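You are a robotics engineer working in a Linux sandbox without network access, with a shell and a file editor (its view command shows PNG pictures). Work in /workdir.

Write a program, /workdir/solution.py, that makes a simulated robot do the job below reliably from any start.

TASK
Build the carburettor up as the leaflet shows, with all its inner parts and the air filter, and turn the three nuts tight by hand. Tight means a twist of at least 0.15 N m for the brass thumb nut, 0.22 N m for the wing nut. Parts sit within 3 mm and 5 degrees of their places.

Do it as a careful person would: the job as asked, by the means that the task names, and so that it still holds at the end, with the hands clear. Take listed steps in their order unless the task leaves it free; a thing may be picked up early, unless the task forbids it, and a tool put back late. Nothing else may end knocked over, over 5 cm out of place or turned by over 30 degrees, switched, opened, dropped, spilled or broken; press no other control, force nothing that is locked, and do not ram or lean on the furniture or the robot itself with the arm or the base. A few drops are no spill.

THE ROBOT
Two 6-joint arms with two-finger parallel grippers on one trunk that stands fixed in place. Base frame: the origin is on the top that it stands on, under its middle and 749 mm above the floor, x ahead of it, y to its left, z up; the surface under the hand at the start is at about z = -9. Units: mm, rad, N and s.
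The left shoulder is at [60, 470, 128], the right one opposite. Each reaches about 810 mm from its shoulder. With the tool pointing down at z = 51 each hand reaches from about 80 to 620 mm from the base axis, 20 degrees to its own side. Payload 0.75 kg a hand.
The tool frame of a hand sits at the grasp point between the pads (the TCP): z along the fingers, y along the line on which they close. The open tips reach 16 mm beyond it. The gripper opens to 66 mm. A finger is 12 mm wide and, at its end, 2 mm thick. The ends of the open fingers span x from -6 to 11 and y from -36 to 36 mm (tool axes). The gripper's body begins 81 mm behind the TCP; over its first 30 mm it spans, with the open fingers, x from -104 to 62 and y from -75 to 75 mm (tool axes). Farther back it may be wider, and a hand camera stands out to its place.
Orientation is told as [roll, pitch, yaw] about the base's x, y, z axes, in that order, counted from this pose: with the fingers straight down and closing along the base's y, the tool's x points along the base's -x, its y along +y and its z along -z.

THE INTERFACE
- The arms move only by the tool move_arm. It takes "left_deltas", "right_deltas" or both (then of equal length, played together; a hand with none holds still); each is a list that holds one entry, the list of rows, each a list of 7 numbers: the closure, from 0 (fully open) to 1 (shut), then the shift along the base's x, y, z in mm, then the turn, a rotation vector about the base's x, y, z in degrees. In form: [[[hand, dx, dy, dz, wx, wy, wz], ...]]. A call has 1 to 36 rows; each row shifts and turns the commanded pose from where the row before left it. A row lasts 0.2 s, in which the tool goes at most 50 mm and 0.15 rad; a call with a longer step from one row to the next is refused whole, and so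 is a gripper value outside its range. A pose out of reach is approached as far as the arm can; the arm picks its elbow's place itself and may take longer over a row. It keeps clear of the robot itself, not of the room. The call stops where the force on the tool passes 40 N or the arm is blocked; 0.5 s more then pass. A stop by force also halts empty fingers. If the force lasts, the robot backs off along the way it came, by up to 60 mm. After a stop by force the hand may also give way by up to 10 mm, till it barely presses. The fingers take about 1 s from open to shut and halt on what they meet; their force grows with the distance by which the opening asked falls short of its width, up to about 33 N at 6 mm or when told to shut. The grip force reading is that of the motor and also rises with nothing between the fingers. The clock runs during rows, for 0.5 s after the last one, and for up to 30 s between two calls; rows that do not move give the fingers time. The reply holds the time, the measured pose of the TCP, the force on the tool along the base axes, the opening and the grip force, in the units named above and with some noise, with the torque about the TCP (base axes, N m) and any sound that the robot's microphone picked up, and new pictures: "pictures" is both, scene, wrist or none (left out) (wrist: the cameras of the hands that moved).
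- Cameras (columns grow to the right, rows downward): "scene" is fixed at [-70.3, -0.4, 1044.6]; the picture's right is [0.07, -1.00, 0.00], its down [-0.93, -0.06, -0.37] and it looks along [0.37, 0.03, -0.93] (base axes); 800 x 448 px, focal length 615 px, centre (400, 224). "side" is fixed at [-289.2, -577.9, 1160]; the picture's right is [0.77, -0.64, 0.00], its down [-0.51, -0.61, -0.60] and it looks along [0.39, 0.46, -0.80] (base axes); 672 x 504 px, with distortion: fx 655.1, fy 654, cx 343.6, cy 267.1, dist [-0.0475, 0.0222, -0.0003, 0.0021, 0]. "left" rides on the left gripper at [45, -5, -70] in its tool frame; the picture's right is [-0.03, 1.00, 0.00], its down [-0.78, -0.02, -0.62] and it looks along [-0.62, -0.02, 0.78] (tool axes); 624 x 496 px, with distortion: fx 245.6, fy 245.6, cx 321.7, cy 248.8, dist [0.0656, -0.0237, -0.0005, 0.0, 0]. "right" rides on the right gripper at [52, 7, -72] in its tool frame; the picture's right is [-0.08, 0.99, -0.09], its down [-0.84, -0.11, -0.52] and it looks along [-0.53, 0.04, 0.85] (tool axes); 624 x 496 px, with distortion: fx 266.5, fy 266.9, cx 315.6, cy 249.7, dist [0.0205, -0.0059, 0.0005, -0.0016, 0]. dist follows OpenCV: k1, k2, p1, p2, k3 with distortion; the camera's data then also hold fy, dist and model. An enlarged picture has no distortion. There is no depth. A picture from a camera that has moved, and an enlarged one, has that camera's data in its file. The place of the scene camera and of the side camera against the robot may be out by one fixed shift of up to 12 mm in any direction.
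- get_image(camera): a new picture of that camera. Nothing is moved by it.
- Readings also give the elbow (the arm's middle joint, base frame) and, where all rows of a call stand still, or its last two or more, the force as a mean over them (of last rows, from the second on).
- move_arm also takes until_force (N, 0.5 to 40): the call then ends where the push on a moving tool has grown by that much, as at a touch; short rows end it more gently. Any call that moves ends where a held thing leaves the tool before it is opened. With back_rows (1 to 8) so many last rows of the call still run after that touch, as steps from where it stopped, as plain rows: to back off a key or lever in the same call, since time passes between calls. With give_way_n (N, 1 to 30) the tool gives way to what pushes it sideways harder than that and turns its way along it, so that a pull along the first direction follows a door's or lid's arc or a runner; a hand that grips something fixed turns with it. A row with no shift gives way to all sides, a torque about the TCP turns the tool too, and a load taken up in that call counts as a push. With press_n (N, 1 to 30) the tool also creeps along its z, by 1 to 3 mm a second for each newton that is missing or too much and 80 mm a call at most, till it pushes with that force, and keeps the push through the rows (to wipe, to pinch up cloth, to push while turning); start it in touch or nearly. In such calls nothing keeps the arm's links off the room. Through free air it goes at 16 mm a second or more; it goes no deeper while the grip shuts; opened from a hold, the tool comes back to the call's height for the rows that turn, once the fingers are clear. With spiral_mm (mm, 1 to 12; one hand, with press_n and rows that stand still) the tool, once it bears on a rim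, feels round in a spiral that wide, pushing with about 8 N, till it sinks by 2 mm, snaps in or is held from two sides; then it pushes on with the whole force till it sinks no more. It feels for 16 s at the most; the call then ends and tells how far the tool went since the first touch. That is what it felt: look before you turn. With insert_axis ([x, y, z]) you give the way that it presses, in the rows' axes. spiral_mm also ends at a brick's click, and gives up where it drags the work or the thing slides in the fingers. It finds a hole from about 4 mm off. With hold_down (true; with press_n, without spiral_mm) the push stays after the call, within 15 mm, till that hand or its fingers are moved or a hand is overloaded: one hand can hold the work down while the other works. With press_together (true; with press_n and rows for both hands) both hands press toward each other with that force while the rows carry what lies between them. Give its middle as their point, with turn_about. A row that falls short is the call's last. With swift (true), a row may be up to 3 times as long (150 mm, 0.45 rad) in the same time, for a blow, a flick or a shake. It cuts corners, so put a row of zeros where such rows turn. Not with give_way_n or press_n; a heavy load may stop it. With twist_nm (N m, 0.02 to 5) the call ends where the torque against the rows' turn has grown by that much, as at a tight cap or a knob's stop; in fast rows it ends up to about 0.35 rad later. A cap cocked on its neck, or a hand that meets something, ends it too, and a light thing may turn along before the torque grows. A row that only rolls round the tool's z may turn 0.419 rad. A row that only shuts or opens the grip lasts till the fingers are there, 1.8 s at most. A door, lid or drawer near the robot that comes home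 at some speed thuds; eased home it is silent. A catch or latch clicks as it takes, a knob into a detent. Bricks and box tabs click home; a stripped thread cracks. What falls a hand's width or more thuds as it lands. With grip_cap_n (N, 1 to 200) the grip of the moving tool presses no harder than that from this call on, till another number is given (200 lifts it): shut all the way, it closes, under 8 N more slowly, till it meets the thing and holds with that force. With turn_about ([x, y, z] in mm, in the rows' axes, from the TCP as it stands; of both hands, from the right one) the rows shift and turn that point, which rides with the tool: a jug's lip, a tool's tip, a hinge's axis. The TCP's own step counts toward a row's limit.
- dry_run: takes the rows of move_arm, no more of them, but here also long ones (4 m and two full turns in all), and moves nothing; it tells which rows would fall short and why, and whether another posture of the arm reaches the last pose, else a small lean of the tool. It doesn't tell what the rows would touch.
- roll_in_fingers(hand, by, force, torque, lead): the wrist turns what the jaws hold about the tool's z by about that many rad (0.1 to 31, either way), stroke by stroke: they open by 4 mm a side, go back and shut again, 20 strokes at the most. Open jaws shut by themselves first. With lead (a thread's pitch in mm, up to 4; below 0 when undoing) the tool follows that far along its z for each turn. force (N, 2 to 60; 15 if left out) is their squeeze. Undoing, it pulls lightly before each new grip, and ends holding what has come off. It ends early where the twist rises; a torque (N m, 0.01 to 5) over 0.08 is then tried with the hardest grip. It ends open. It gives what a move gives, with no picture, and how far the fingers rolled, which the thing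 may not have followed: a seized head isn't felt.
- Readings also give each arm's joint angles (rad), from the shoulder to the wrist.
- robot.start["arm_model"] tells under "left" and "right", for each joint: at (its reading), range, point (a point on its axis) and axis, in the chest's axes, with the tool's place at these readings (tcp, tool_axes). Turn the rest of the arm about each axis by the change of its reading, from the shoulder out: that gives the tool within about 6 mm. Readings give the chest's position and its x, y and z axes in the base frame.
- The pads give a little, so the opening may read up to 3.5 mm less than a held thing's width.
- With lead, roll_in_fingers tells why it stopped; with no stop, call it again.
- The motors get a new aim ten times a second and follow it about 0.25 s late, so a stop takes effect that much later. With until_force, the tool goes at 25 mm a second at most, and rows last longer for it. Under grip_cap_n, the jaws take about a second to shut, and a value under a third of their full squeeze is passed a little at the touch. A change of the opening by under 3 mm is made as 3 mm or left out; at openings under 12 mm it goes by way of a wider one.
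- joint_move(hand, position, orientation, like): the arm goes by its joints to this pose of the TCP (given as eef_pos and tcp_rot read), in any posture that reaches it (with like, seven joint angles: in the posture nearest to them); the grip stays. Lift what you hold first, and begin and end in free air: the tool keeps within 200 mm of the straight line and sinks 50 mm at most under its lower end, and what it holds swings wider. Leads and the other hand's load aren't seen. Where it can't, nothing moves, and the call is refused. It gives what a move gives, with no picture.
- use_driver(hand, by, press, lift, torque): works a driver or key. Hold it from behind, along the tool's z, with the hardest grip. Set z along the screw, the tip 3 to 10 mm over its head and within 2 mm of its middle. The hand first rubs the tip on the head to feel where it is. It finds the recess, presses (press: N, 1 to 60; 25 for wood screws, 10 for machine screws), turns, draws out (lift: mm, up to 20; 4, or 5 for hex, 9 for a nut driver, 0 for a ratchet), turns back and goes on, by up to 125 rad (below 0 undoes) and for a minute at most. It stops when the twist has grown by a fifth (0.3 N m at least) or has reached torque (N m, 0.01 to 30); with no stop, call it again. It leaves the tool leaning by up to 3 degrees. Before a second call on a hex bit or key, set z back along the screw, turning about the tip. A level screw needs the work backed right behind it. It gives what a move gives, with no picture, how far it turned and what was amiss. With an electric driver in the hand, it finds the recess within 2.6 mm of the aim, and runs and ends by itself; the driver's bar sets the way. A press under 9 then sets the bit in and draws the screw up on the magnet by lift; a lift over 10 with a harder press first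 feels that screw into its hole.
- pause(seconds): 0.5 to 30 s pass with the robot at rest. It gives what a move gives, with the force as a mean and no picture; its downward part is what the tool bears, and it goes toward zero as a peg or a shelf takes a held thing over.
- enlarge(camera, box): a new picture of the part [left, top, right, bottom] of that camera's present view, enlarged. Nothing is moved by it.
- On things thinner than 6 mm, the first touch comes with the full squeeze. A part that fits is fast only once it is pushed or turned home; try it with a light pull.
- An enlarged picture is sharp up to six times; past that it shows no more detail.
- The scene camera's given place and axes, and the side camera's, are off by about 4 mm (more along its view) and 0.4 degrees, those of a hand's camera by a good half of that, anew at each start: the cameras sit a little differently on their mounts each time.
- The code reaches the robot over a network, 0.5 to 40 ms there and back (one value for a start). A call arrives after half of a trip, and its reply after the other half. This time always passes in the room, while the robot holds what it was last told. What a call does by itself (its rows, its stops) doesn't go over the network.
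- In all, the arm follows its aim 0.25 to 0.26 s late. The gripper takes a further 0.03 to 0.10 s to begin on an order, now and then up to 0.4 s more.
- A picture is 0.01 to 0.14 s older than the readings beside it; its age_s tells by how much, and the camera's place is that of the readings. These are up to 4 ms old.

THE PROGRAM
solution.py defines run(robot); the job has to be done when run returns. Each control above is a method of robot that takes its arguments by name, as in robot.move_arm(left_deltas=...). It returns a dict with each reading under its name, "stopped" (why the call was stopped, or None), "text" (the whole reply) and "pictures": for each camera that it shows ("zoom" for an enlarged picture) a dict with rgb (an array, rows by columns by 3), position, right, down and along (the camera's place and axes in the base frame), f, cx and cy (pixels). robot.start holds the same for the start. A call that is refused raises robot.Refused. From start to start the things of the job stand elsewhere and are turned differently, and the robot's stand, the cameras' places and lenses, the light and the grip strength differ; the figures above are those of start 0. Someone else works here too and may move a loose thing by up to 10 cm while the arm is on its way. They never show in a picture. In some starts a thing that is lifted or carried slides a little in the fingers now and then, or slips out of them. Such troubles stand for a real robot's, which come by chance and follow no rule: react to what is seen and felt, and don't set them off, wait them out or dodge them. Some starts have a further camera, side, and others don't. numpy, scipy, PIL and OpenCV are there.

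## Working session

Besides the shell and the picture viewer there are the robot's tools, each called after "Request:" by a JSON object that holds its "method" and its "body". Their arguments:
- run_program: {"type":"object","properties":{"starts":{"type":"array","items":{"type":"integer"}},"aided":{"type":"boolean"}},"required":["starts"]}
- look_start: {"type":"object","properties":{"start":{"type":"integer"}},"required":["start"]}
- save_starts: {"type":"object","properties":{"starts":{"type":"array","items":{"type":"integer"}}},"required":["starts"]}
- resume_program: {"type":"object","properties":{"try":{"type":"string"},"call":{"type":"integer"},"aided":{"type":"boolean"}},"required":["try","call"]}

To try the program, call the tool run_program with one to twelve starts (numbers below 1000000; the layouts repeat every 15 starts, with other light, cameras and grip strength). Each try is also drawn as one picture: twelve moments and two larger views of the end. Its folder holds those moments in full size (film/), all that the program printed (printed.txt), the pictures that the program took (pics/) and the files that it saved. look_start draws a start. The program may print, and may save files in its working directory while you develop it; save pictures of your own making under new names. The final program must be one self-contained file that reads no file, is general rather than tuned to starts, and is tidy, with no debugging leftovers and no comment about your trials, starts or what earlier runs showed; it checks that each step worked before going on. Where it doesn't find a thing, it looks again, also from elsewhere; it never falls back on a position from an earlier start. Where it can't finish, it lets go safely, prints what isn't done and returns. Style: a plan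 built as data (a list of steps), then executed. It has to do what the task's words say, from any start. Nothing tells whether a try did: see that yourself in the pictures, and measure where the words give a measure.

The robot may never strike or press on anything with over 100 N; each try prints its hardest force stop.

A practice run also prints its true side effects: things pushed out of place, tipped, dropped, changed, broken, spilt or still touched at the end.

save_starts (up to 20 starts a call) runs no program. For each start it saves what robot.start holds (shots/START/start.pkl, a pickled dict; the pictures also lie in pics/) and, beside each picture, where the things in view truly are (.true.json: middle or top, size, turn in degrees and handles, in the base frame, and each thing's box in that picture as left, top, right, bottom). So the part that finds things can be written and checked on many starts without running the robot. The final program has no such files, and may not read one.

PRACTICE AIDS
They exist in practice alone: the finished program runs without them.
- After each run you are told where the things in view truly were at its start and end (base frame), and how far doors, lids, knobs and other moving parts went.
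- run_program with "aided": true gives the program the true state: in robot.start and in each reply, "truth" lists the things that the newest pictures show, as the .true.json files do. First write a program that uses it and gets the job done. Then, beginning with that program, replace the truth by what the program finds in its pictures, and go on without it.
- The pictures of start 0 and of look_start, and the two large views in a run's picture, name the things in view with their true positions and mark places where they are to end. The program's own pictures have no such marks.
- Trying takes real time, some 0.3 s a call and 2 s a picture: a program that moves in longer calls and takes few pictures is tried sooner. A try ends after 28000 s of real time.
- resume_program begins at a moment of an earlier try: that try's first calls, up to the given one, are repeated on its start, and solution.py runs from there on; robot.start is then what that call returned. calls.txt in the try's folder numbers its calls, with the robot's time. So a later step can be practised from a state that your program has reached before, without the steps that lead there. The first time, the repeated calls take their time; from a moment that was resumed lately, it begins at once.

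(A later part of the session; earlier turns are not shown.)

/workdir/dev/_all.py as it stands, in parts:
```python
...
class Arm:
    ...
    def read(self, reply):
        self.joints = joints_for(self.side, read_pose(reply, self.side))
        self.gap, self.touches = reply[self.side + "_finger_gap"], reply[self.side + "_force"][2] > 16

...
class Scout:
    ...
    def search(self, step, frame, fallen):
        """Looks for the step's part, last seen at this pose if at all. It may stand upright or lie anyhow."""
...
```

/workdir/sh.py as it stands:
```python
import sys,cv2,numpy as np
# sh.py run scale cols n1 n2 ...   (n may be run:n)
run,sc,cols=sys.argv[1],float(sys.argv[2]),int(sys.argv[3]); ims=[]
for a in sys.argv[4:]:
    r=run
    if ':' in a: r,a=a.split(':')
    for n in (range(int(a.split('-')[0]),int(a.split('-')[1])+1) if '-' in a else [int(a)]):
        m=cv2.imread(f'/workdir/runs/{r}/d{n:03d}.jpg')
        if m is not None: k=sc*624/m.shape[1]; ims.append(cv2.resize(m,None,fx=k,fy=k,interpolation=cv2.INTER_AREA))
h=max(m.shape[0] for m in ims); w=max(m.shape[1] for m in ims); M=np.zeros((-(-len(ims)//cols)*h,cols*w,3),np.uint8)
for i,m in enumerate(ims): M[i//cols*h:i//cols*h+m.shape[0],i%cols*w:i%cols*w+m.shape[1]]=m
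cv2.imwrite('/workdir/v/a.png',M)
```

Request:
{"method": "resume_program", "body": {"try": "032_start148", "call": 626, "aided": true}}

```text
start 148: the program ran to its end; ended at 1159 s after 59 calls; force stops 0; side effects: none; picture: runs/033_start148/film.png
truly, at the start (base frame, mm): brass emulsion tube middle [240.0, 201.0, 18.0], turned -92.0 degrees; brass emulsion tube middle [238.0, 166.0, 18.0], turned -92.0 degrees; pump spring middle [237.0, 129.0, 8.0], turned -92.0 degrees; pump plunger middle [235.0, 92.0, 10.0], turned -92.0 degrees; fuel strainer middle [289.0, 322.0, 14.0], turned -107.0 degrees; grey choke tube middle [398.0, -16.0, 11.0], turned -82.0 degrees; grey choke tube middle [320.0, 136.0, 11.0], turned -91.0 degrees; booster venturi middle [181.0, 221.0, 3.0], turned -63.0 degrees; booster venturi middle [314.0, 267.0, 3.0], turned -119.0 degrees; brass float middle [424.0, 69.0, 11.0], turned -123.0 degrees; green gasket middle [245.0, -239.0, 8.0], turned -92.0 degrees; top cover middle [247.0, -410.0, 33.0], turned -98.0 degrees; filter element middle [419.0, 197.0, 15.0], turned -98.0 degrees; filter lid middle [426.0, -153.0, 4.0], turned -93.0 degrees; brass thumb nut middle [369.0, -353.0, 5.0], turned -111.0 degrees; brass thumb nut middle [435.0, -305.0, 5.0], turned -64.0 degrees
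truly, at the end (base frame, mm): brass emulsion tube middle [284.0, -44.0, 59.0], turned 118.0 degrees; brass emulsion tube middle [283.0, -67.0, 59.0], turned 11.0 degrees; pump plunger middle [272.0, -107.0, 67.0], turned -58.0 degrees; fuel strainer middle [276.0, -3.0, 58.0], turned -166.0 degrees; grey choke tube middle [259.0, -32.0, 56.0], turned -133.0 degrees; grey choke tube middle [257.0, -77.0, 56.0], turned -63.0 degrees; booster venturi middle [257.0, -77.0, 73.0], turned 146.0 degrees; booster venturi middle [258.0, -32.0, 73.0], turned -93.0 degrees; brass float middle [311.0, -58.0, 56.0], turned -92.0 degrees; green gasket middle [245.0, -239.0, 8.0], turned -92.0 degrees; top cover middle [247.0, -410.0, 33.0], turned -98.0 degrees; filter element middle [419.0, 197.0, 15.0], turned -98.0 degrees; filter lid middle [426.0, -153.0, 4.0], turned -93.0 degrees; brass thumb nut middle [369.0, -353.0, 5.0], turned -111.0 degrees; brass thumb nut middle [435.0, -305.0, 5.0], turned -64.0 degrees; wing nut middle [226.0, 330.0, 4.0], turned -126.0 degrees
```

```bash
cd /workdir && W=160 ./lg 033_start148 1 | grep -v fallen | head -60
```

```text
5|STEP 9 float t=0 cpu=0
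23|  TRACE 1 cpu=1
23|  pic 3 trace 0.75 [ 89.98 -129.98 10.2 ] lean 89
23|  plan float 25.05 right [ 1.87 0.08 0.92 -1.38 0.72 2.29] tilt 45.73
25|  pic 4 inspect float 0.85 [-1.05 -0.22 0.04 0.2 -0.03 0.21]
29|  pic 5 inspect float 0.82 [ 0.26 0.01 -0.18 -0.31 -0.07 -0.47]
37|  shut 52.50 of 52.93
43|  line up [ 1.05 -1.61 -14.34 0.24 1.15 -0.28] support 0.86
50|  line up [ 0.25 0.17 -1.52 -0.47 -0.21 0.09] support 0.85
51|  down to 21.00 left [-1.92 0.12 -0.58 -0.02 0.26 0.1 ]
53|  height 21.89 enough 23.00 0.84
59|  pic 20 seat 0.69 [ 0.52 -1.22 0.27 -0.53 0.08 0.14]
59|STEP 10 gasket t=1159 cpu=100
59|END t=1159 cpu=100
```

```bash
cd /workdir && sed -i '/^TRIES = 3  #D$/d' src/80_job.py && ./build.py 0 16
```

```text
2512 lines
```

Request:
{"method": "run_program", "body": {"starts": [156,158,160,162]}}

```text
start 156: the program ran to its end; ended at 2038 s after 1225 calls; force stops 0; side effects: none; picture: runs/034_start156/film.png
truly, at the start (base frame, mm): brass emulsion tube middle [246.0, 312.0, 13.0], turned -94.0 degrees; brass emulsion tube middle [244.0, 279.0, 13.0], turned -94.0 degrees; pump spring middle [242.0, 243.0, 4.0], turned -94.0 degrees; pump plunger middle [240.0, 208.0, 6.0], turned -94.0 degrees; fuel strainer middle [203.0, 340.0, 9.0], turned -106.0 degrees; grey choke tube middle [297.0, 194.0, 6.0], turned -110.0 degrees; grey choke tube middle [424.0, 127.0, 6.0], turned -106.0 degrees; booster venturi middle [308.0, 328.0, -1.0], turned -69.0 degrees; booster venturi middle [341.0, 393.0, -1.0], turned -84.0 degrees; brass float middle [367.0, 202.0, 7.0], turned -102.0 degrees; green gasket middle [241.0, -126.0, 4.0], turned -94.0 degrees; top cover middle [182.0, -286.0, 28.0], turned -86.0 degrees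; filter element middle [449.0, 338.0, 10.0], turned -123.0 degrees; filter lid middle [388.0, -100.0, 0.0], turned -90.0 degrees; brass thumb nut middle [296.0, -262.0, 1.0], turned -86.0 degrees; brass thumb nut middle [328.0, -331.0, 1.0], turned -110.0 degrees
truly, at the end (base frame, mm): brass emulsion tube middle [284.0, 68.0, 53.0], turned -74.0 degrees; brass emulsion tube middle [283.0, 46.0, 53.0], turned -48.0 degrees; pump spring middle [272.0, 9.0, 43.0], turned -124.0 degrees; pump plunger middle [271.0, 8.0, 60.0], turned -123.0 degrees; fuel strainer middle [278.0, 108.0, 52.0], turned -124.0 degrees; grey choke tube middle [261.0, 80.0, 49.0], turned -82.0 degrees; grey choke tube middle [258.0, 37.0, 49.0], turned -106.0 degrees; booster venturi middle [261.0, 80.0, 66.0], turned -94.0 degrees; booster venturi middle [258.0, 37.0, 66.0], turned 146.0 degrees; brass float middle [309.0, 55.0, 50.0], turned -95.0 degrees; green gasket middle [282.0, 57.0, 60.0], turned -94.0 degrees; top cover middle [265.0, 58.0, 97.0], turned -94.0 degrees; filter element middle [259.0, 58.0, 95.0], turned -128.0 degrees; filter lid middle [260.0, 58.0, 117.0], turned -86.0 degrees; brass thumb nut middle [311.0, 2.0, 81.0], turned -23.0 degrees; brass thumb nut middle [318.0, 108.0, 81.0], turned 6.0 degrees
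Trouble: the right arm did not get there (stopped in row 4 (right hand): the held thing left the tool; the commanded pose is now the measured one).
Trouble: the left arm did not get there (stopped in row 5 (left hand): the held thing left the tool; the commanded pose is now the measured one).
Trouble: no hand can bring the wing nut to its seat.
Trouble: no hand can bring the wing nut to its seat.
Trouble: no hand can bring the wing nut to its seat.
Trouble: no hand can bring the wing nut to its seat.
Trouble: no hand can bring the wing nut to its seat.
Not done: wing nut.

start 158: the program ran to its end; ended at 1944 s after 1168 calls; force stops 0; side effects: none; picture: runs/034_start158/film.png
truly, at the start (base frame, mm): brass emulsion tube middle [213.0, 313.0, 14.0], turned -90.0 degrees; brass emulsion tube middle [213.0, 279.0, 14.0], turned -90.0 degrees; pump spring middle [214.0, 243.0, 4.0], turned -90.0 degrees; pump plunger middle [214.0, 207.0, 6.0], turned -90.0 degrees; fuel strainer middle [92.0, 273.0, 10.0], turned -121.0 degrees; grey choke tube middle [370.0, 113.0, 7.0], turned -69.0 degrees; grey choke tube middle [168.0, 152.0, 7.0], turned -71.0 degrees; booster venturi middle [268.0, 340.0, 0.0], turned -89.0 degrees; booster venturi middle [298.0, 427.0, 0.0], turned -88.0 degrees; brass float middle [398.0, 217.0, 7.0], turned -60.0 degrees; green gasket middle [240.0, -125.0, 4.0], turned -90.0 degrees; top cover middle [198.0, -305.0, 29.0], turned -56.0 degrees; filter element middle [410.0, 362.0, 11.0], turned -125.0 degrees; filter lid middle [433.0, -88.0, 1.0], turned -83.0 degrees; brass thumb nut middle [335.0, -178.0, 2.0], turned -82.0 degrees; brass thumb nut middle [364.0, -217.0, 2.0], turned -70.0 degrees
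truly, at the end (base frame, mm): brass emulsion tube middle [269.0, 72.0, 54.0], turned 122.0 degrees; brass emulsion tube middle [269.0, 50.0, 54.0], turned 166.0 degrees; pump spring middle [260.0, 11.0, 44.0], turned -134.0 degrees; pump plunger middle [260.0, 11.0, 62.0], turned -105.0 degrees; fuel strainer middle [259.0, 111.0, 53.0], turned -76.0 degrees; grey choke tube middle [245.0, 82.0, 50.0], turned 13.0 degrees; grey choke tube middle [245.0, 38.0, 50.0], turned -72.0 degrees; booster venturi middle [244.0, 82.0, 67.0], turned -88.0 degrees; booster venturi middle [245.0, 38.0, 67.0], turned -89.0 degrees; brass float middle [296.0, 60.0, 51.0], turned -89.0 degrees; green gasket middle [268.0, 61.0, 62.0], turned -90.0 degrees; top cover middle [250.0, 60.0, 98.0], turned -90.0 degrees; filter element middle [244.0, 60.0, 96.0], turned -153.0 degrees; filter lid middle [244.0, 60.0, 119.0], turned -38.0 degrees; brass thumb nut middle [301.0, 7.0, 83.0], turned -59.0 degrees; brass thumb nut middle [300.0, 115.0, 83.0], turned -131.0 degrees
The gasket has slipped out over its seat.
The carburettor is built up.

start 160: the program ran to its end; ended at 2290 s after 1353 calls; force stops 0; side effects: none; picture: runs/034_start160/film.png
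truly, at the start (base frame, mm): brass emulsion tube middle [184.0, 343.0, 13.0], turned -86.0 degrees; brass emulsion tube middle [186.0, 308.0, 13.0], turned -86.0 degrees; pump spring middle [188.0, 271.0, 2.0], turned -86.0 degrees; pump plunger middle [191.0, 234.0, 5.0], turned -86.0 degrees; fuel strainer middle [50.0, 327.0, 8.0], turned -96.0 degrees; grey choke tube middle [267.0, 229.0, 5.0], turned -101.0 degrees; grey choke tube middle [388.0, 220.0, 5.0], turned -92.0 degrees; booster venturi middle [262.0, 308.0, -2.0], turned -86.0 degrees; booster venturi middle [271.0, 361.0, -2.0], turned -82.0 degrees; brass float middle [328.0, 265.0, 6.0], turned -101.0 degrees; green gasket middle [236.0, -94.0, 2.0], turned -86.0 degrees; top cover middle [208.0, -297.0, 28.0], turned -69.0 degrees; filter element middle [380.0, 396.0, 9.0], turned -75.0 degrees; filter lid middle [372.0, -70.0, -1.0], turned -83.0 degrees; brass thumb nut middle [313.0, -220.0, 0.0], turned -83.0 degrees; brass thumb nut middle [470.0, -122.0, 0.0], turned -104.0 degrees
truly, at the end (base frame, mm): brass emulsion tube middle [254.0, 105.0, 54.0], turned -43.0 degrees; brass emulsion tube middle [255.0, 81.0, 54.0], turned -178.0 degrees; pump spring middle [249.0, 41.0, 43.0], turned -102.0 degrees; pump plunger middle [248.0, 40.0, 61.0], turned -105.0 degrees; fuel strainer middle [242.0, 144.0, 53.0], turned -126.0 degrees; grey choke tube middle [231.0, 69.0, 50.0], turned -128.0 degrees; grey choke tube middle [228.0, 114.0, 50.0], turned 153.0 degrees; booster venturi middle [227.0, 114.0, 67.0], turned -87.0 degrees; booster venturi middle [231.0, 69.0, 67.0], turned -88.0 degrees; brass float middle [283.0, 96.0, 51.0], turned -86.0 degrees; green gasket middle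 [254.0, 93.0, 62.0], turned -86.0 degrees; top cover middle [236.0, 92.0, 99.0], turned -86.0 degrees; filter element middle [230.0, 92.0, 97.0], turned -133.0 degrees; filter lid middle [230.0, 92.0, 120.0], turned -87.0 degrees; brass thumb nut middle [283.0, 151.0, 83.0], turned -144.0 degrees; brass thumb nut middle [290.0, 40.0, 83.0], turned 103.0 degrees
Trouble: the left arm did not get there (stopped in row 6 (left hand): the held thing left the tool; the commanded pose is now the measured one).
The carburettor is built up.

start 162: the program ran to its end; ended at 1725 s after 1037 calls; force stops 1, the hardest at 64 N; side effects: none; picture: runs/034_start162/film.png
truly, at the start (base frame, mm): brass emulsion tube middle [240.0, 294.0, 15.0], turned -96.0 degrees; brass emulsion tube middle [236.0, 260.0, 15.0], turned -96.0 degrees; pump spring middle [232.0, 225.0, 5.0], turned -96.0 degrees; pump plunger middle [228.0, 189.0, 8.0], turned -96.0 degrees; fuel strainer middle [240.0, 377.0, 11.0], turned -76.0 degrees; grey choke tube middle [317.0, 162.0, 8.0], turned -96.0 degrees; grey choke tube middle [287.0, 223.0, 8.0], turned -95.0 degrees; booster venturi middle [186.0, 346.0, 1.0], turned -111.0 degrees; booster venturi middle [311.0, 305.0, 1.0], turned -86.0 degrees; brass float middle [439.0, 72.0, 9.0], turned -99.0 degrees; green gasket middle [214.0, -144.0, 6.0], turned -96.0 degrees; top cover middle [179.0, -308.0, 30.0], turned -81.0 degrees; filter element middle [403.0, 278.0, 12.0], turned -93.0 degrees; filter lid middle [352.0, -134.0, 2.0], turned -93.0 degrees; brass thumb nut middle [374.0, -232.0, 3.0], turned -108.0 degrees; brass thumb nut middle [474.0, -201.0, 3.0], turned -69.0 degrees
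truly, at the end (base frame, mm): brass emulsion tube middle [266.0, 48.0, 55.0], turned -80.0 degrees; brass emulsion tube middle [264.0, 26.0, 55.0], turned 159.0 degrees; pump spring middle [251.0, -12.0, 45.0], turned -66.0 degrees; pump plunger middle [250.0, -12.0, 63.0], turned -36.0 degrees; fuel strainer middle [261.0, 88.0, 55.0], turned 172.0 degrees; grey choke tube middle [243.0, 62.0, 52.0], turned 167.0 degrees; grey choke tube middle [238.0, 19.0, 52.0], turned -82.0 degrees; booster venturi middle [238.0, 19.0, 68.0], turned -95.0 degrees; booster venturi middle [243.0, 62.0, 68.0], turned -95.0 degrees; brass float middle [292.0, 35.0, 52.0], turned -98.0 degrees; green gasket middle [264.0, 37.0, 63.0], turned -96.0 degrees; top cover middle [247.0, 40.0, 100.0], turned -97.0 degrees; filter element middle [241.0, 40.0, 98.0], turned -142.0 degrees; filter lid middle [241.0, 40.0, 120.0], turned -87.0 degrees; brass thumb nut middle [290.0, -20.0, 84.0], turned 0.0 degrees; brass thumb nut middle [302.0, 87.0, 84.0], turned -2.0 degrees
Trouble: the top cover is not where it was.
The wing nut has slipped out over its seat.
The carburettor is built up.
```

```bash
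cd /workdir; cat ev; for s in 156 158 160 162; do echo == $s; grep -E "MISHAP|CRASH|RESULT|END|put down|TRACE|after press" runs/034_start$s/log.txt | cut -c1-150 | head -24; done
```

```text
#!/bin/bash
# ev run from to : events only
W=${W:-150} ./lg $1 1 ${2:--1} ${3:-99} | grep -E "STEP|DROP|MISHAP|trace|plan|put down|FAILED|CRASH|shut|spare -|after press|pulled|seat " | sed 's/(the readings.*//; s/ cpu=.*//; s/stopped in row.*the force on the tool passed its limit/FORCE/'
== 156
1|341|  height after press 0.13 0.80 [ 0.03 -0.15 0.13 0.58 0.53 0. ]
1|758|  put down at [144.53 -45.73 15.67] lean 0.00 hand 0.15
1|956|MISHAP the right arm did not get there (stopped in row 4 (right hand): the held thing left the tool; the commanded pose is now the measured one)
1|979|  TRACE 1 cpu=248
1|1057|  put down at [ 91.73 181.01 13.69] lean 0.00 hand 28.00
1|1058|MISHAP the left arm did not get there (stopped in row 5 (left hand): the held thing left the tool; the commanded pose is now the measured one)
1|1081|  TRACE 2 cpu=311
1|1104|  TRACE 3 cpu=363
1|1152|  TRACE 4 cpu=388
1|1152|MISHAP no hand can bring the wing nut to its seat
1|1170|  TRACE 5 cpu=460
1|1170|MISHAP no hand can bring the wing nut to its seat
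1|1188|  TRACE 6 cpu=533
1|1188|MISHAP no hand can bring the wing nut to its seat
1|1206|  TRACE 7 cpu=605
1|1206|MISHAP no hand can bring the wing nut to its seat
1|1224|  TRACE 8 cpu=677
1|1224|MISHAP no hand can bring the wing nut to its seat
1|1225|RESULT 1 left
1|1225|END t=2038 cpu=748
== 158
1|366|  height after press 3.47 0.54 [ 1.57 -3.25 3.47 -1.1 1.18 0. ]
1|394|  height after press -1.92 0.76 [ 0.74 -0.8 -1.92 -0.44 -1.14 0. ]
1|756|  put down at [144.9 -45.01 15.54] lean 0.00 hand 0.18
1|992|  put down at [414.71 99.26 14.05] lean 0.00 hand 35.92
1|1168|RESULT 0 left
1|1168|END t=1944 cpu=313
== 160
1|485|  height after press 0.07 0.85 [-0.16 -0.18 0.07 0.06 0.41 0. ]
1|662|  put down at [145.61 -44.87 16.6 ] lean 0.00 hand 0.24
1|681|MISHAP the left arm did not get there (stopped in row 6 (left hand): the held thing left the tool; the commanded pose is now the measured one)
1|706|  TRACE 1 cpu=147
1|872|  put down at [144.69 -44.95 16.1 ] lean 0.00 hand 0.36
1|1156|  put down at [414.25 96.46 13.68] lean 0.00 hand 20.02
1|1353|RESULT 0 left
1|1353|END t=2290 cpu=367
== 162
1|359|  height after press 2.76 0.69 [ 0.27 -0.49 2.76 0.64 -0.43 0. ]
1|512|MISHAP the top cover is not where it was
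1|672|  put down at [144.71 -47.16 18.64] lean 0.00 hand 9.95
1|1037|RESULT 0 left
1|1037|END t=1725 cpu=287
```

```bash
cd /workdir && W=150 ./lg 034_start156 1 16 16 | grep -v fallen | head -42; echo; W=150 ./lg 034_start162 1 16 16 | head -40; grep -n "force on the tool" runs/034_start162/log.txt | cut -c1-300
```

```text
1028|STEP 16 wing nut t=1668 cpu=297
1030|  pic 530 confirm wing nut 0.72 [195.33 391.65 -7.21]
1038|  plan wing nut inf
1046|  plan wing nut 7.03 left [-0.33 0.02 0.88 -0.15 1.15 -0.19] tilt 28.38
1048|  pic 531 inspect wing nut 0.82 [ 0.03 0.48 0.01 0.94 -0.61 -0.02]
1051|  pic 532 inspect wing nut 0.86 [ 0.2 -0.01 -0.48 0.01 -0.09 0.37]
1056|  shut 30.20 of 31.22
1057|  put down at [ 91.73 181.01 13.69] lean 0.00 hand 28.00
1058|    TEXT stopped in row 5 (left hand): the held thing left the tool; the commanded pose is now the measured one ['heard: thud', 'stopped in row 5
1058|MISHAP the left arm did not get there (stopped in row 5 (left hand): the held thing left the tool; the commanded pose is now the measured one)
1059|  lost at [196.99 383.05 64.43] 0.00
1081|  TRACE 2 cpu=311
1081|  pic 535 trace 0.31 [167.91 464.26 5.31] lean 101
1083|  pic 536 search [(0.25)] [[130. 240. -8.]]
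1085|  pic 537 confirm wing nut 0.17 [159.37 530.62 -8.9 ]
1104|  TRACE 3 cpu=363
1104|  pic 540 trace 0.28 [221.98 144.5 10.16] lean 45
1106|  pic 541 search [] []
1127|  pic 542 search [(0.38), (0.37), (0.34), (0.31), (0.28), (0.28)] [[ 222. 132. -8.] [ 242. -72. -8.] [ 235. -182. -8.]]
1127|  pic 543 search [(0.38), (0.37), (0.34), (0.31), (0.28), (0.28)] [[ 232. -180. -8.] [ 240. -70. -8.] [ 550. -228. -8.]]
1129|  pic 544 confirm wing nut 0.31 [326.87 -15.75 -9.71]
1131|  pic 545 confirm wing nut 0.19 [-36.93 34.6 -8.89]
1133|  pic 546 confirm wing nut 0.32 [234.67 34.28 -8.61]
1152|  TRACE 4 cpu=388
1152|  pic 549 trace 0.62 [228.02 134.39 -2.08] lean 129
1152|  plan wing nut inf
1152|  plan wing nut inf
1152|MISHAP no hand can bring the wing nut to its seat
1170|  TRACE 5 cpu=460
1170|  pic 552 trace 0.64 [228. 134.47 -2.24] lean 129
1170|  plan wing nut inf
1170|  plan wing nut inf
1170|MISHAP no hand can bring the wing nut to its seat
1188|  TRACE 6 cpu=533
1188|  pic 555 trace 0.62 [228.07 134. -3.02] lean 129
1188|  plan wing nut inf
1188|  plan wing nut inf
1188|MISHAP no hand can bring the wing nut to its seat
1206|  TRACE 7 cpu=605
1206|  pic 558 trace 0.60 [227.93 134.39 -1.88] lean 129
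1206|  plan wing nut inf
1206|  plan wing nut inf

878|STEP 16 wing nut t=1428 cpu=238
878|  plan wing nut 0.78 left [-0.13 -0.01 0.82 -0. 0.75 -1.05] tilt 0.49
880|  pic 439 inspect wing nut 0.73 [ 1.82 -0.18 3.03 1.05 -0.92 -0.48]
883|  pic 440 inspect wing nut 0.76 [-0.28 -0.25 0.05 0.41 -0.03 0.04]
888|  shut 13.10 of 13.97
896|  line up [-1.37 -0.25 -4.68 0.05 1.39 0. ] support 0.62
903|  line up [ 0.94 0.59 0.86 0.27 -0.08 0. ] support 0.60
910|  line up [-0.15 -0.84 2.02 -0.37 0.09 0. ] support 0.59
913|  line up [-0.27 -0.09 0.69 -0.06 0.12 0. ] support 0.63
916|  on the stud -3.73 0.66 [ 0.15 -0.03 4.67 1.22 -0.84 0.84]
917|  stroke [ -0.13 -23.2 71.57] 2.69 12.20 0.030
925|  pic 463 seat 0.55 [-0.11 -0.07 4.18 -1.41 -1.61 52.95]
930|  stroke [ -0.35 -23.58 71. ] 2.68 13.10 0.086
936|  pic 467 seat 0.65 [-0.11 -0.11 2.91 1.41 -0.92 50.26]
940|  stroke [ -0.61 -23.4 69.96] 2.68 13.10 0.097
946|  pic 471 seat 0.65 [-0.12 -0.1 2.42 1.34 -1.16 49.79]
953|  stroke [ -0.35 -23.15 68.33] 2.68 13.10 0.046
959|  pic 475 seat 0.63 [-0.06 -0.14 1.95 1.09 -1.31 50.04]
964|  stroke [ -0.09 -22.83 68.48] 2.68 13.10 0.067
970|  pic 479 seat 0.65 [-0.06 -0.16 1.48 1.01 -0.99 50.71]
975|  stroke [ -0.17 -23.05 67.97] 2.68 13.10 0.076
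981|  pic 483 seat 0.66 [-0.09 -0.11 1.01 1.12 -0.92 49.88]
985|  stroke [ -0.61 -23.53 67.39] 2.68 13.10 0.085
991|  pic 487 seat 0.67 [-0.11 -0.1 0.53 1.31 -0.94 49.84]
995|  stroke [ -0.18 -23.23 66.62] 2.68 13.10 0.056
1001|  pic 491 seat 0.65 [-0.1 -0.05 0.09 1.42 -1.1 49.87]
1007|  stroke [ 0.08 -22.89 65.65] 2.68 13.10 0.074
1013|  pic 495 seat 0.66 [-0.03 -0.1 -0.41 1.07 -1.44 50.32]
1018|    TEXT stopped in row 12 (left hand): the force on the tool passed its limit at 64 N (the readings are from after the stop); the commanded pose
1018|  stroke [ 0.63 -25.46 67.02] 1.57 12.60 -0.020
1019|    twist 0.142 1.61 [-0. 0.1 0. ] 12.60
1020|    twist 0.142 1.67 [-0.01 0.22 -0.03] 12.60
1021|    twist 0.142 1.73 [-0.03 0.34 0.04] 12.60
1022|    twist 0.142 1.79 [-0.03 0.43 0.05] 12.60
1023|    twist 0.142 1.85 [-0.03 0.54 0.14] 12.60
1024|    twist 0.180 1.90 [-0.04 0.74 -0.08] 12.60
1025|    twist 0.248 1.96 [-0.05 0.85 -0.09] 12.80
1026|    twist 0.270 2.02 [-0.06 0.97 -0.22] 12.80
1027|    twist 0.270 2.08 [-0.06 1.08 -0.23] 12.90
1028|    twist 0.291 2.14 [-0.06 1.17 -0.21] 12.90
2296:1|1018|    TEXT stopped in row 12 (left hand): the force on the tool passed its limit at 64 N (the readings are from after the stop); the commanded pose is now the measured one ['stops so far: 1, the hardest at 64 N', 'stopped in row 12 (left hand): the force on the tool passed its limit at 64 
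```

```bash
cd /workdir && W=170 ./lg 034_start162 3 16 16 | awk -F'|' '$1>=1003' | grep -v "placed\|follow\|body" | head -60; grep -n "slipped" runs/034_start162/printed.txt; W=170 ./lg 034_start162 3 16 16 | awk -F'|' '$1>=913 && $1<=921' | grep -v "placed\|follow\|body"; python sh.py 034_start156 0.8 3 532 547-549 034_start162:495 034_start162:496
```

```text
1003|    reply l F [0.7, -0.7, 3.1] T [0.17, 0.13, 0.04] gap 43.20 0.20
1004|    reply l F [0.5, -1.5, 2.8] T [0.18, 0.11, 0.04] gap 43.20 0.00
1005|    reply l F [-0.5, -0.8, 3.6] T [0.21, 0.1, 0.02] gap 43.20 0.00
1005|  settled 3 [ 0.23 -0.33 -0.22]
1006|    reply l F [-1.2, 3.5, 0.1] T [-0.16, -0.03, -0.05] gap 13.10 29.00
1007|    reply l F [2.2, -5.2, 10.1] T [0.17, 0.24, 0.08] gap 13.10 29.60
1007|  stroke [ 0.08 -22.89 65.65] 2.68 13.10 0.074
1008|    reply l F [-2.2, 4.3, -5.5] T [-0.18, 0.15, -0.06] gap 13.10 28.80
1009|    reply l F [0.4, -0.8, -0.1] T [0.08, 0.09, -0.02] gap 43.20 0.00
1010|    reply l F [2.2, -7.9, 1.4] T [0.18, 0.12, 0.01] gap 43.20 0.00
1011|    reply l F [4.5, -9.7, 2.1] T [0.17, 0.05, 0.04] gap 43.20 0.00
1013|  pic 495 seat 0.66 [-0.03 -0.1 -0.41 1.07 -1.44 50.32]
1013|  pic 496 seat 0.66 [-0.03 -0.1 -0.41 1.07 -1.44 50.32]
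1014|    reply l F [3.2, -9.7, 1.8] T [0.2, 0.05, 0.0] gap 43.20 0.10
1015|    reply l F [0.0, -1.0, 3.9] T [0.12, 0.1, 0.03] gap 43.20 0.10
1016|    reply l F [1.0, -1.2, 2.5] T [0.21, 0.13, 0.02] gap 43.20 0.00
1016|  settled 2 [-0.11 -0.48 -0.33]
1017|    reply l F [0.5, -0.7, 7.5] T [0.0, 0.11, 0.0] gap 13.10 28.80
1018|    reply l F [-2.3, 0.0, -5.4] T [0.02, -0.02, -0.02] gap 12.60 28.90
1018|    TEXT stopped in row 12 (left hand): the force on the tool passed its limit at 64 N (the readings are from after the stop); the commanded pose is now the measured
1018|  stroke [ 0.63 -25.46 67.02] 1.57 12.60 -0.020
1019|    reply l F [-1.6, 0.1, -2.5] T [-0.23, -0.06, 0.14] gap 12.60 28.30
1019|    TEXT None ['stops so far: 1, the hardest at 64 N']
1019|    twist 0.142 1.61 [-0. 0.1 0. ] 12.60
1020|    reply l F [-3.2, 2.3, -5.5] T [-0.24, -0.04, 0.13] gap 12.60 29.20
1020|    TEXT None ['stops so far: 1, the hardest at 64 N']
1020|    twist 0.142 1.67 [-0.01 0.22 -0.03] 12.60
1021|    reply l F [-2.5, 0.8, -4.3] T [-0.13, 0.0, 0.13] gap 12.60 28.80
1021|    TEXT None ['stops so far: 1, the hardest at 64 N']
1021|    twist 0.142 1.73 [-0.03 0.34 0.04] 12.60
1022|    reply l F [-3.7, 3.3, -5.9] T [-0.24, -0.1, 0.1] gap 12.60 29.20
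1022|    TEXT None ['stops so far: 1, the hardest at 64 N']
1022|    twist 0.142 1.79 [-0.03 0.43 0.05] 12.60
1023|    reply l F [-3.4, 6.5, -7.4] T [-0.31, -0.07, 0.1] gap 12.60 29.00
1023|    TEXT None ['stops so far: 1, the hardest at 64 N']
1023|    twist 0.142 1.85 [-0.03 0.54 0.14] 12.60
1024|    reply l F [-1.8, 0.0, 2.0] T [-0.12, 0.05, 0.18] gap 12.60 29.30
1024|    TEXT None ['stops so far: 1, the hardest at 64 N']
1024|    twist 0.180 1.90 [-0.04 0.74 -0.08] 12.60
1025|    reply l F [-1.5, 1.3, 4.0] T [0.03, 0.08, 0.25] gap 12.80 28.60
1025|    TEXT None ['stops so far: 1, the hardest at 64 N']
1025|    twist 0.248 1.96 [-0.05 0.85 -0.09] 12.80
1026|    reply l F [-2.6, 0.8, -0.9] T [-0.12, 0.05, 0.27] gap 12.80 29.00
1026|    TEXT None ['stops so far: 1, the hardest at 64 N']
1026|    twist 0.270 2.02 [-0.06 0.97 -0.22] 12.80
1027|    reply l F [-0.7, 0.4, 3.9] T [-0.09, 0.06, 0.27] gap 12.90 29.60
1027|    TEXT None ['stops so far: 1, the hardest at 64 N']
1027|    twist 0.270 2.08 [-0.06 1.08 -0.23] 12.90
1028|    reply l F [-3.3, 3.5, 1.8] T [-0.24, 0.06, 0.29] gap 12.90 29.40
1028|    TEXT None ['stops so far: 1, the hardest at 64 N']
1028|    twist 0.291 2.14 [-0.06 1.17 -0.21] 12.90
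1029|    reply l F [-1.8, 1.5, 3.8] T [-0.1, 0.08, 0.36] gap 12.90 29.10
1029|    TEXT None ['stops so far: 1, the hardest at 64 N']
1029|    twist 0.359 2.20 [ 0.13 1.28 -0.15] 12.90
1030|    reply l F [-2.4, -1.8, -2.3] T [-0.24, 0.09, 0.03] gap 12.90 29.00
1030|    TEXT None ['stops so far: 1, the hardest at 64 N']
1031|    reply l F [-2.5, 4.2, -1.8] T [-0.23, -0.02, 0.0] gap 21.90 0.00
1031|    TEXT None ['stops so far: 1, the hardest at 64 N']
1032|    reply l F [0.6, -0.2, -4.6] T [-0.22, -0.06, 0.02] gap 21.90 0.10
1032|    TEXT None ['stops so far: 1, the hardest at 64 N']
2:The wing nut has slipped out over its seat.
913|  pic 455 load 0.63 [ 0.06 -0.27 0.22 -0.09 -0.04 0.01]
913|  pic 456 load 0.63 [ 0.06 -0.27 0.22 -0.09 -0.04 0.01]
913|  line up [-0.27 -0.09 0.69 -0.06 0.12 0. ] support 0.63
914|    reply l F [0.9, -3.0, 14.0] T [0.21, 0.12, 0.0] gap 13.10 29.70
916|  pic 459 load 0.66 [-0.15 -0.29 0.03 1.27 -0.68 1.71]
916|  pic 460 load 0.66 [-0.15 -0.29 0.03 1.27 -0.68 1.71]
916|  on the stud -3.73 0.66 [ 0.15 -0.03 4.67 1.22 -0.84 0.84]
917|    reply l F [1.5, -1.8, 6.3] T [0.07, 0.03, 0.03] gap 12.20 28.40
917|  stroke [ -0.13 -23.2 71.57] 2.69 12.20 0.030
918|    reply l F [-1.1, 4.3, -14.4] T [-0.18, -0.13, 0.02] gap 1.90 28.90
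920|    reply l F [-2.4, 6.1, -8.2] T [-0.23, -0.03, -0.02] gap 1.90 28.80
921|    reply l F [-2.5, 5.4, -3.3] T [-0.25, -0.04, 0.02] gap 42.30 0.00
```

View /workdir/v/a.png

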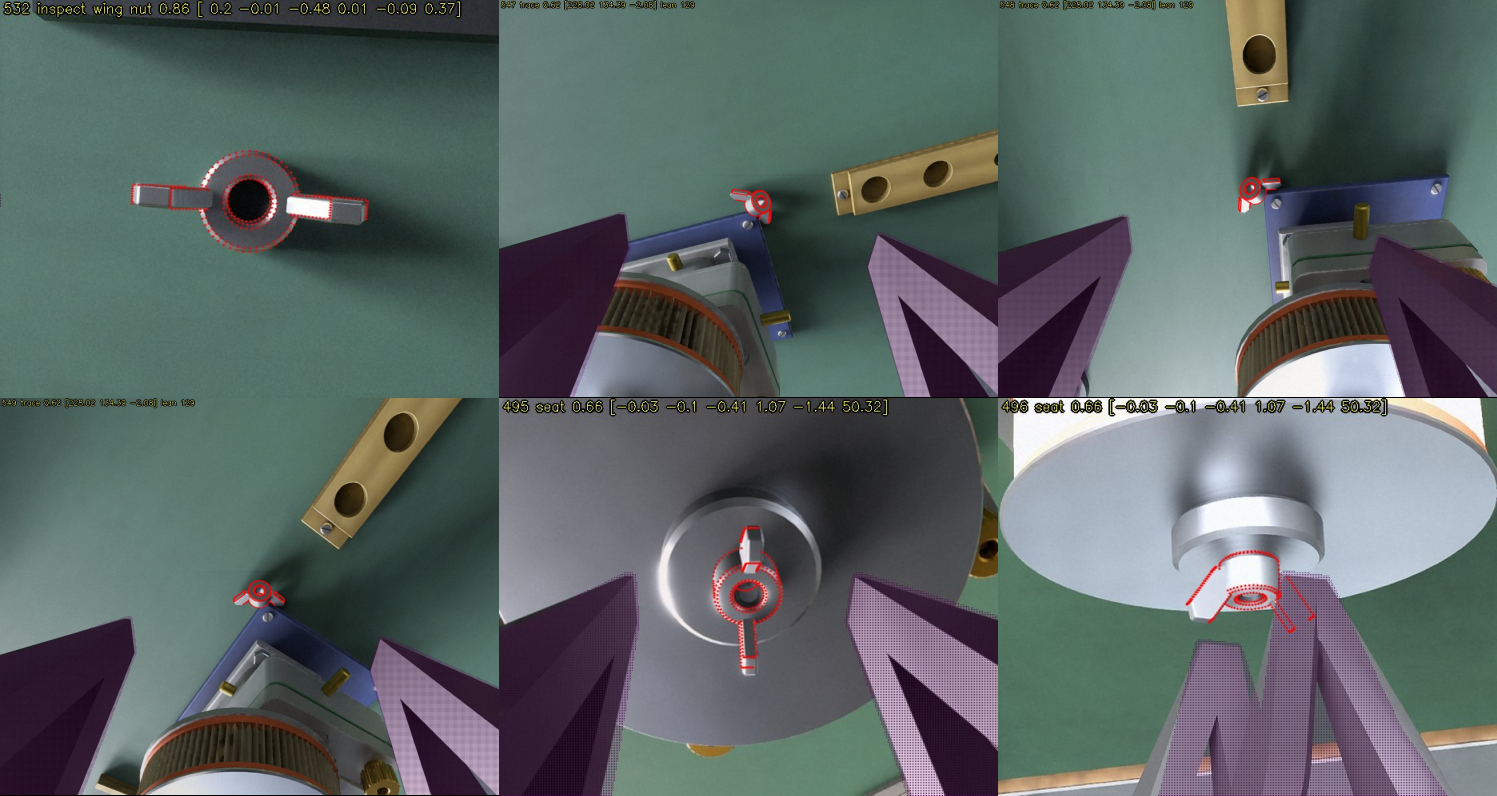

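```bash
cd /workdir && cat > dev/slips.py <<'EOF'
import glob,re,sys
n=0
for f in sorted(glob.glob('/workdir/runs/*/log.txt')):
    run=f.split('/')[-2]
    if int(run[:3])<int(sys.argv[1]): continue
    L=open(f).read()
    if 'DROP' in L: continue
    parts=re.split(r'\|STEP ',L)[1:]; n+=len(parts)-1
    for i,p in enumerate(parts):
        if re.search('held thing left|lost at',p):
            ok=i<len(parts)-1 or 'RESULT 0' in p
            lost=re.findall(r'lost at (\[.*?\])',p); tr=re.findall(r'^1\|\d+\|  pic \d+ trace (\S+ \[.*?\] lean \d+)',p,re.M)
            print(run,p.split(' t=')[0],'OK' if ok else 'FAIL',re.findall(r'shut (\S+ of \S+)',p)[:1],lost[:1],tr[:1],len(tr))
print(n,'steps')
EOF
python dev/slips.py 15 | cut -c1-200; grep -l "slipped out" runs/0[23]*/printed.txt | while read f; do echo $f $(grep -c DROP $(dirname $f)/log.txt) $(grep "slipped out" $f | tr '\n' ' '); done | awk '$2==0' | cut -c1-150; for s in 158 160; do ./ev 034_start$s 16 16 | grep -E "plan|shut|put|pulled"; done
```

```text
021_start0 13 thumb nut FAIL ['17.30 of 19.30'] ['[311.02 113.34 68.19]'] [] 0
021_start3 9 float FAIL ['25.10 of 25.39'] ['[312.81 19.45 71.95]'] [] 0
023_start109 2 booster venturi OK ['32.60 of 33.69'] ['[413.93 416.21 20.17]'] [] 0
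023_start109 13 thumb nut FAIL ['16.80 of 18.57'] ['[ 461.96 -179.38 23.34]'] [] 0
023_start110 10 gasket FAIL ['19.40 of 19.66'] ['[277.31 45.84 129.28]'] [] 0
023_start111 16 wing nut FAIL ['0.00 of 13.85'] ['[196.49 394.06 -7.52]'] [] 0
027_start129 5 emulsion tube OK ['0.00 of 11.72'] ['[258.56 286.26 10.32]'] ['0.69 [259.51 283.04 20.75] lean 4'] 1
027_start129 6 pump spring FAIL ['0.00 of 15.13'] ['[247.68 217.64 12.66]'] ['0.46 [255.53 209.21 16.74] lean 61'] 13
027_start131 0 choke tube OK ['0.00 of 34.11'] ['[399.68 18.33 -1.19]'] ['0.34 [326.18 -15.92 27.86] lean 72'] 1
027_start131 4 emulsion tube OK ['0.00 of 11.72'] ['[203.74 202.05 4.11]'] ['0.71 [197.95 237.77 12.25] lean 1'] 1
027_start131 5 emulsion tube FAIL ['0.00 of 11.72'] ['[202.06 173.68 -8.26]'] ['0.39 [369.36 154.14 -0.72] lean 74'] 3
028_start131 0 choke tube OK ['32.30 of 34.21'] ['[402.99 13.77 14.96]'] ['0.82 [398.68 9.51 9.71] lean 2'] 1
028_start133 6 pump spring FAIL ['0.00 of 15.07'] ['[244.12 135.51 1.13]'] ['0.71 [238.35 127.06 9.41] lean 4'] 2
029_start135 13 thumb nut FAIL ['18.70 of 19.24'] ['[206.98 117.46 110.76]'] ['0.57 [ 83.29 185.72 -1.13] lean 89'] 2
029_start147 14 filter element OK ['13.70 of 13.20'] ['[441.6 193.21 20.79]'] ['0.76 [440.99 194.69 13.88] lean 1'] 1
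029_start148 9 float FAIL ['29.00 of 26.66'] ['[110.38 1.09 17.39]'] [] 0
034_start156 15 filter lid OK ['34.70 of 34.93'] ['[ 390.24 -102.71 109.18]'] ['0.87 [387.94 -99.8 -3.44] lean 1'] 1
034_start156 16 wing nut FAIL ['30.20 of 31.22'] ['[196.99 383.05 64.43]'] ['0.31 [167.91 464.26 5.31] lean 101'] 7
034_start158 10 gasket OK ['19.50 of 19.87'] [] [] 0
034_start160 12 thumb nut OK ['17.10 of 18.88'] ['[145.67 -46.3 14.1 ]'] ['0.72 [145.79 -47.11 -0.58] lean 1'] 1
473 steps
runs/029_start139/printed.txt 0 The gasket has slipped out over its seat.
runs/034_start158/printed.txt 0 The gasket has slipped out over its seat.
runs/034_start162/printed.txt 0 The wing nut has slipped out over its seat.
978|  plan wing nut inf
982|  plan wing nut 8.31 left [-0.14 0.08 0.87 0.19 1.22 0.17] tilt 35.48
991|  shut 30.80 of 31.69
992|  put down at [414.71 99.26 14.05] lean 0.00 hand 35.92
999|  plan wing nut 0.71 left [-0.82 0.71 -0.35 0. 1.21 -0.83] tilt 0.00
1009|  shut 13.10 of 14.00
1041|  pulled True -4.04 0.57
1135|  plan wing nut inf
1145|  plan wing nut 6.90 left [ 0.16 -0.08 0.95 0.12 1.03 0.23] tilt 19.54
1155|  shut 31.60 of 32.56
1156|  put down at [414.25 96.46 13.68] lean 0.00 hand 20.02
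1164|  plan wing nut 0.65 left [-0.82 0.71 -0.35 0. 1.21 -0.88] tilt 0.00
1173|  shut 13.60 of 14.39
1199|  pulled True -3.35 0.69
```

```bash
cd /workdir && for f in $(grep -l "passed its limit" runs/0[1-3]*/log.txt); do awk -F'|' -v F=$f '$3~/^STEP/{s=$3} $1==1 && $3!~/TEXT/{p=$3} /passed its limit/{match($0,/at [0-9]+ N/); print substr(F,6,13), $2, substr(s,1,22), substr($0,RSTART,RLENGTH), substr(p,1,60)}' $f; done | tail -30; for s in 158 160; do W=130 ./lg 034_start$s 1 16 16 | tail -16; done
```

```text
020_start0/lo 121 STEP 12 thumb nut t=0  at 42 N   step [63.97 24.87 18. ] q6 0.600 13.20 ((0.096472325988040
020_start0/lo 121 STEP 12 thumb nut t=0  at 42 N   step [65.72 19. 18.7 ] q6 0.811 0.00 ((0.00599195762746597
021_start0/lo 748 STEP 13 thumb nut t=98 at 46 N   lost at [311.02 113.34 68.19] 31.20
025_start12/l 881 STEP 7 pump plunger t= at 58 N   pic 271 inspect pump plunger 0.75 [-2.82 -0.22 -0.37 -0.19
025_start12/l 881 STEP 7 pump plunger t= at 58 N MISHAP the right arm did not get there (stopped in row 4 (ri
025_start12/l 884 STEP 7 pump plunger t= at 62 N   pic 272 inspect pump plunger 0.74 [-0.14 -0.22 -0.12 -0. -
025_start12/l 884 STEP 7 pump plunger t= at 62 N MISHAP the right arm did not get there (stopped in row 4 (ri
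025_start12/l 1531 STEP 16 wing nut t=289 at 41 N   pic 462 inspect wing nut 0.73 [ 0.38 -0.01 -0.81 -1.87 3. 
025_start12/l 1531 STEP 16 wing nut t=289 at 41 N MISHAP the left arm did not get there (stopped in row 8 (lef
025_start14/l 237 STEP 3 booster venturi at 40 N   put down at [236.22 237.07 22.55] lean 0.00 hand 0.12
025_start8/lo 322 STEP 3 booster venturi at 48 N   pic 93 inspect booster venturi 0.68 [-0.78 -0.87 -0.32 -0.
025_start8/lo 322 STEP 3 booster venturi at 48 N MISHAP the left arm did not get there (stopped in row 5 (lef
025_start8/lo 374 STEP 4 emulsion tube t at 44 N   pic 100 inspect emulsion tube 0.84 [-0.28 0.22 1. 0.22 -0.
025_start8/lo 374 STEP 4 emulsion tube t at 44 N MISHAP the left arm did not get there (stopped in row 8 (lef
025_start8/lo 382 STEP 4 emulsion tube t at 40 N   pic 102 inspect emulsion tube 0.81 [ 0.03 -0.28 0.73 -0.17
025_start8/lo 382 STEP 4 emulsion tube t at 40 N MISHAP the left arm did not get there (stopped in row 8 (lef
025_start8/lo 393 STEP 5 emulsion tube t at 45 N   pic 104 inspect emulsion tube 0.77 [-0.18 0.39 0.76 -0.08 
025_start8/lo 393 STEP 5 emulsion tube t at 45 N MISHAP the left arm did not get there (stopped in row 8 (lef
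025_start8/lo 420 STEP 5 emulsion tube t at 45 N   pic 109 inspect emulsion tube 0.87 [-0.22 0.32 0.97 0.85 -
025_start8/lo 420 STEP 5 emulsion tube t at 45 N MISHAP the left arm did not get there (stopped in row 8 (lef
034_start162/ 1018 STEP 16 wing nut t=142 at 64 N   pic 495 seat 0.66 [-0.03 -0.1 -0.41 1.07 -1.44 50.32]
1122|    twist 0.081 2.16 [ 0.14 -0.33 0.11] 13.00
1128|  pic 552 seat 0.75 [-0.36 0.19 1.57 -3.87 -0.55 88.23]
1133|  stroke [ 0.48 -24.16 67.44] 2.69 13.10 0.010
1139|  pic 556 seat 0.60 [-0.6 0.46 0.39 2.7 0.96 52.61]
1144|  stroke [ 0.21 -24.2 65.64] 2.70 13.10 0.021
1150|  pic 560 seat 0.60 [-0.64 0.31 -0.21 2.14 0.28 52.3 ]
1154|    TEXT stopped in row 15 (left hand): the torque grew by the amount asked; the commanded pose is now the measured one ['sto
1154|  stroke [ 0.45 -23.88 65.62] 2.23 12.20 -0.160
1155|    twist 0.160 2.26 [0. 0. 0.] 12.20
1156|    twist 0.190 2.32 [-0.1 0.1 0.01] 12.30
1157|    twist 0.260 2.38 [-0.09 0.09 -0.07] 12.30
1158|    twist 0.290 2.43 [-0.19 0.1 -0.08] 12.30
1159|    twist 0.330 2.49 [-0.19 0.1 -0.07] 12.40
1165|  pic 564 seat 0.60 [-0.95 0.06 -0.74 0.34 1.35 88.23]
1168|RESULT 0 left
1168|END t=1944 cpu=313
1298|  pic 590 seat 0.62 [ 0.03 -0.19 1.02 2.53 2.43 67.95]
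1304|  stroke [ -0.69 -23.78 68.58] 2.68 12.50 0.005
1310|  pic 594 seat 0.61 [ 0.27 -0.44 0.75 -1.19 0.99 65.72]
1315|  stroke [ -1. -23.96 68.16] 2.67 13.60 0.062
1321|  pic 598 seat 0.60 [ 0.27 -0.29 0.17 -0.45 -1.34 50.27]
1328|  stroke [ 0.43 -22.38 68.91] 2.67 12.80 0.038
1334|  pic 602 seat 0.61 [-0.7 -0. 0.3 5.91 5.38 68.7 ]
1341|    TEXT stopped in row 11 (left hand): the torque grew by the amount asked; the commanded pose is now the measured one ['sto
1341|  stroke [ -2.41 -22.23 69.29] 1.19 12.50 -0.119
1342|    twist 0.170 1.22 [-0.1 -0.1 0. ] 12.80
1343|    twist 0.221 1.28 [-0. -0.19 -0. ] 12.80
1344|    twist 0.259 1.33 [ 0.01 -0.29 -0. ] 12.80
1345|    twist 0.321 1.39 [ 0. -0.39 0.01] 12.80
1351|  pic 606 seat 0.67 [ 0.21 -0.41 -0.59 -1.47 -0.26 -34.39]
1353|RESULT 0 left
1353|END t=2290 cpu=367
```

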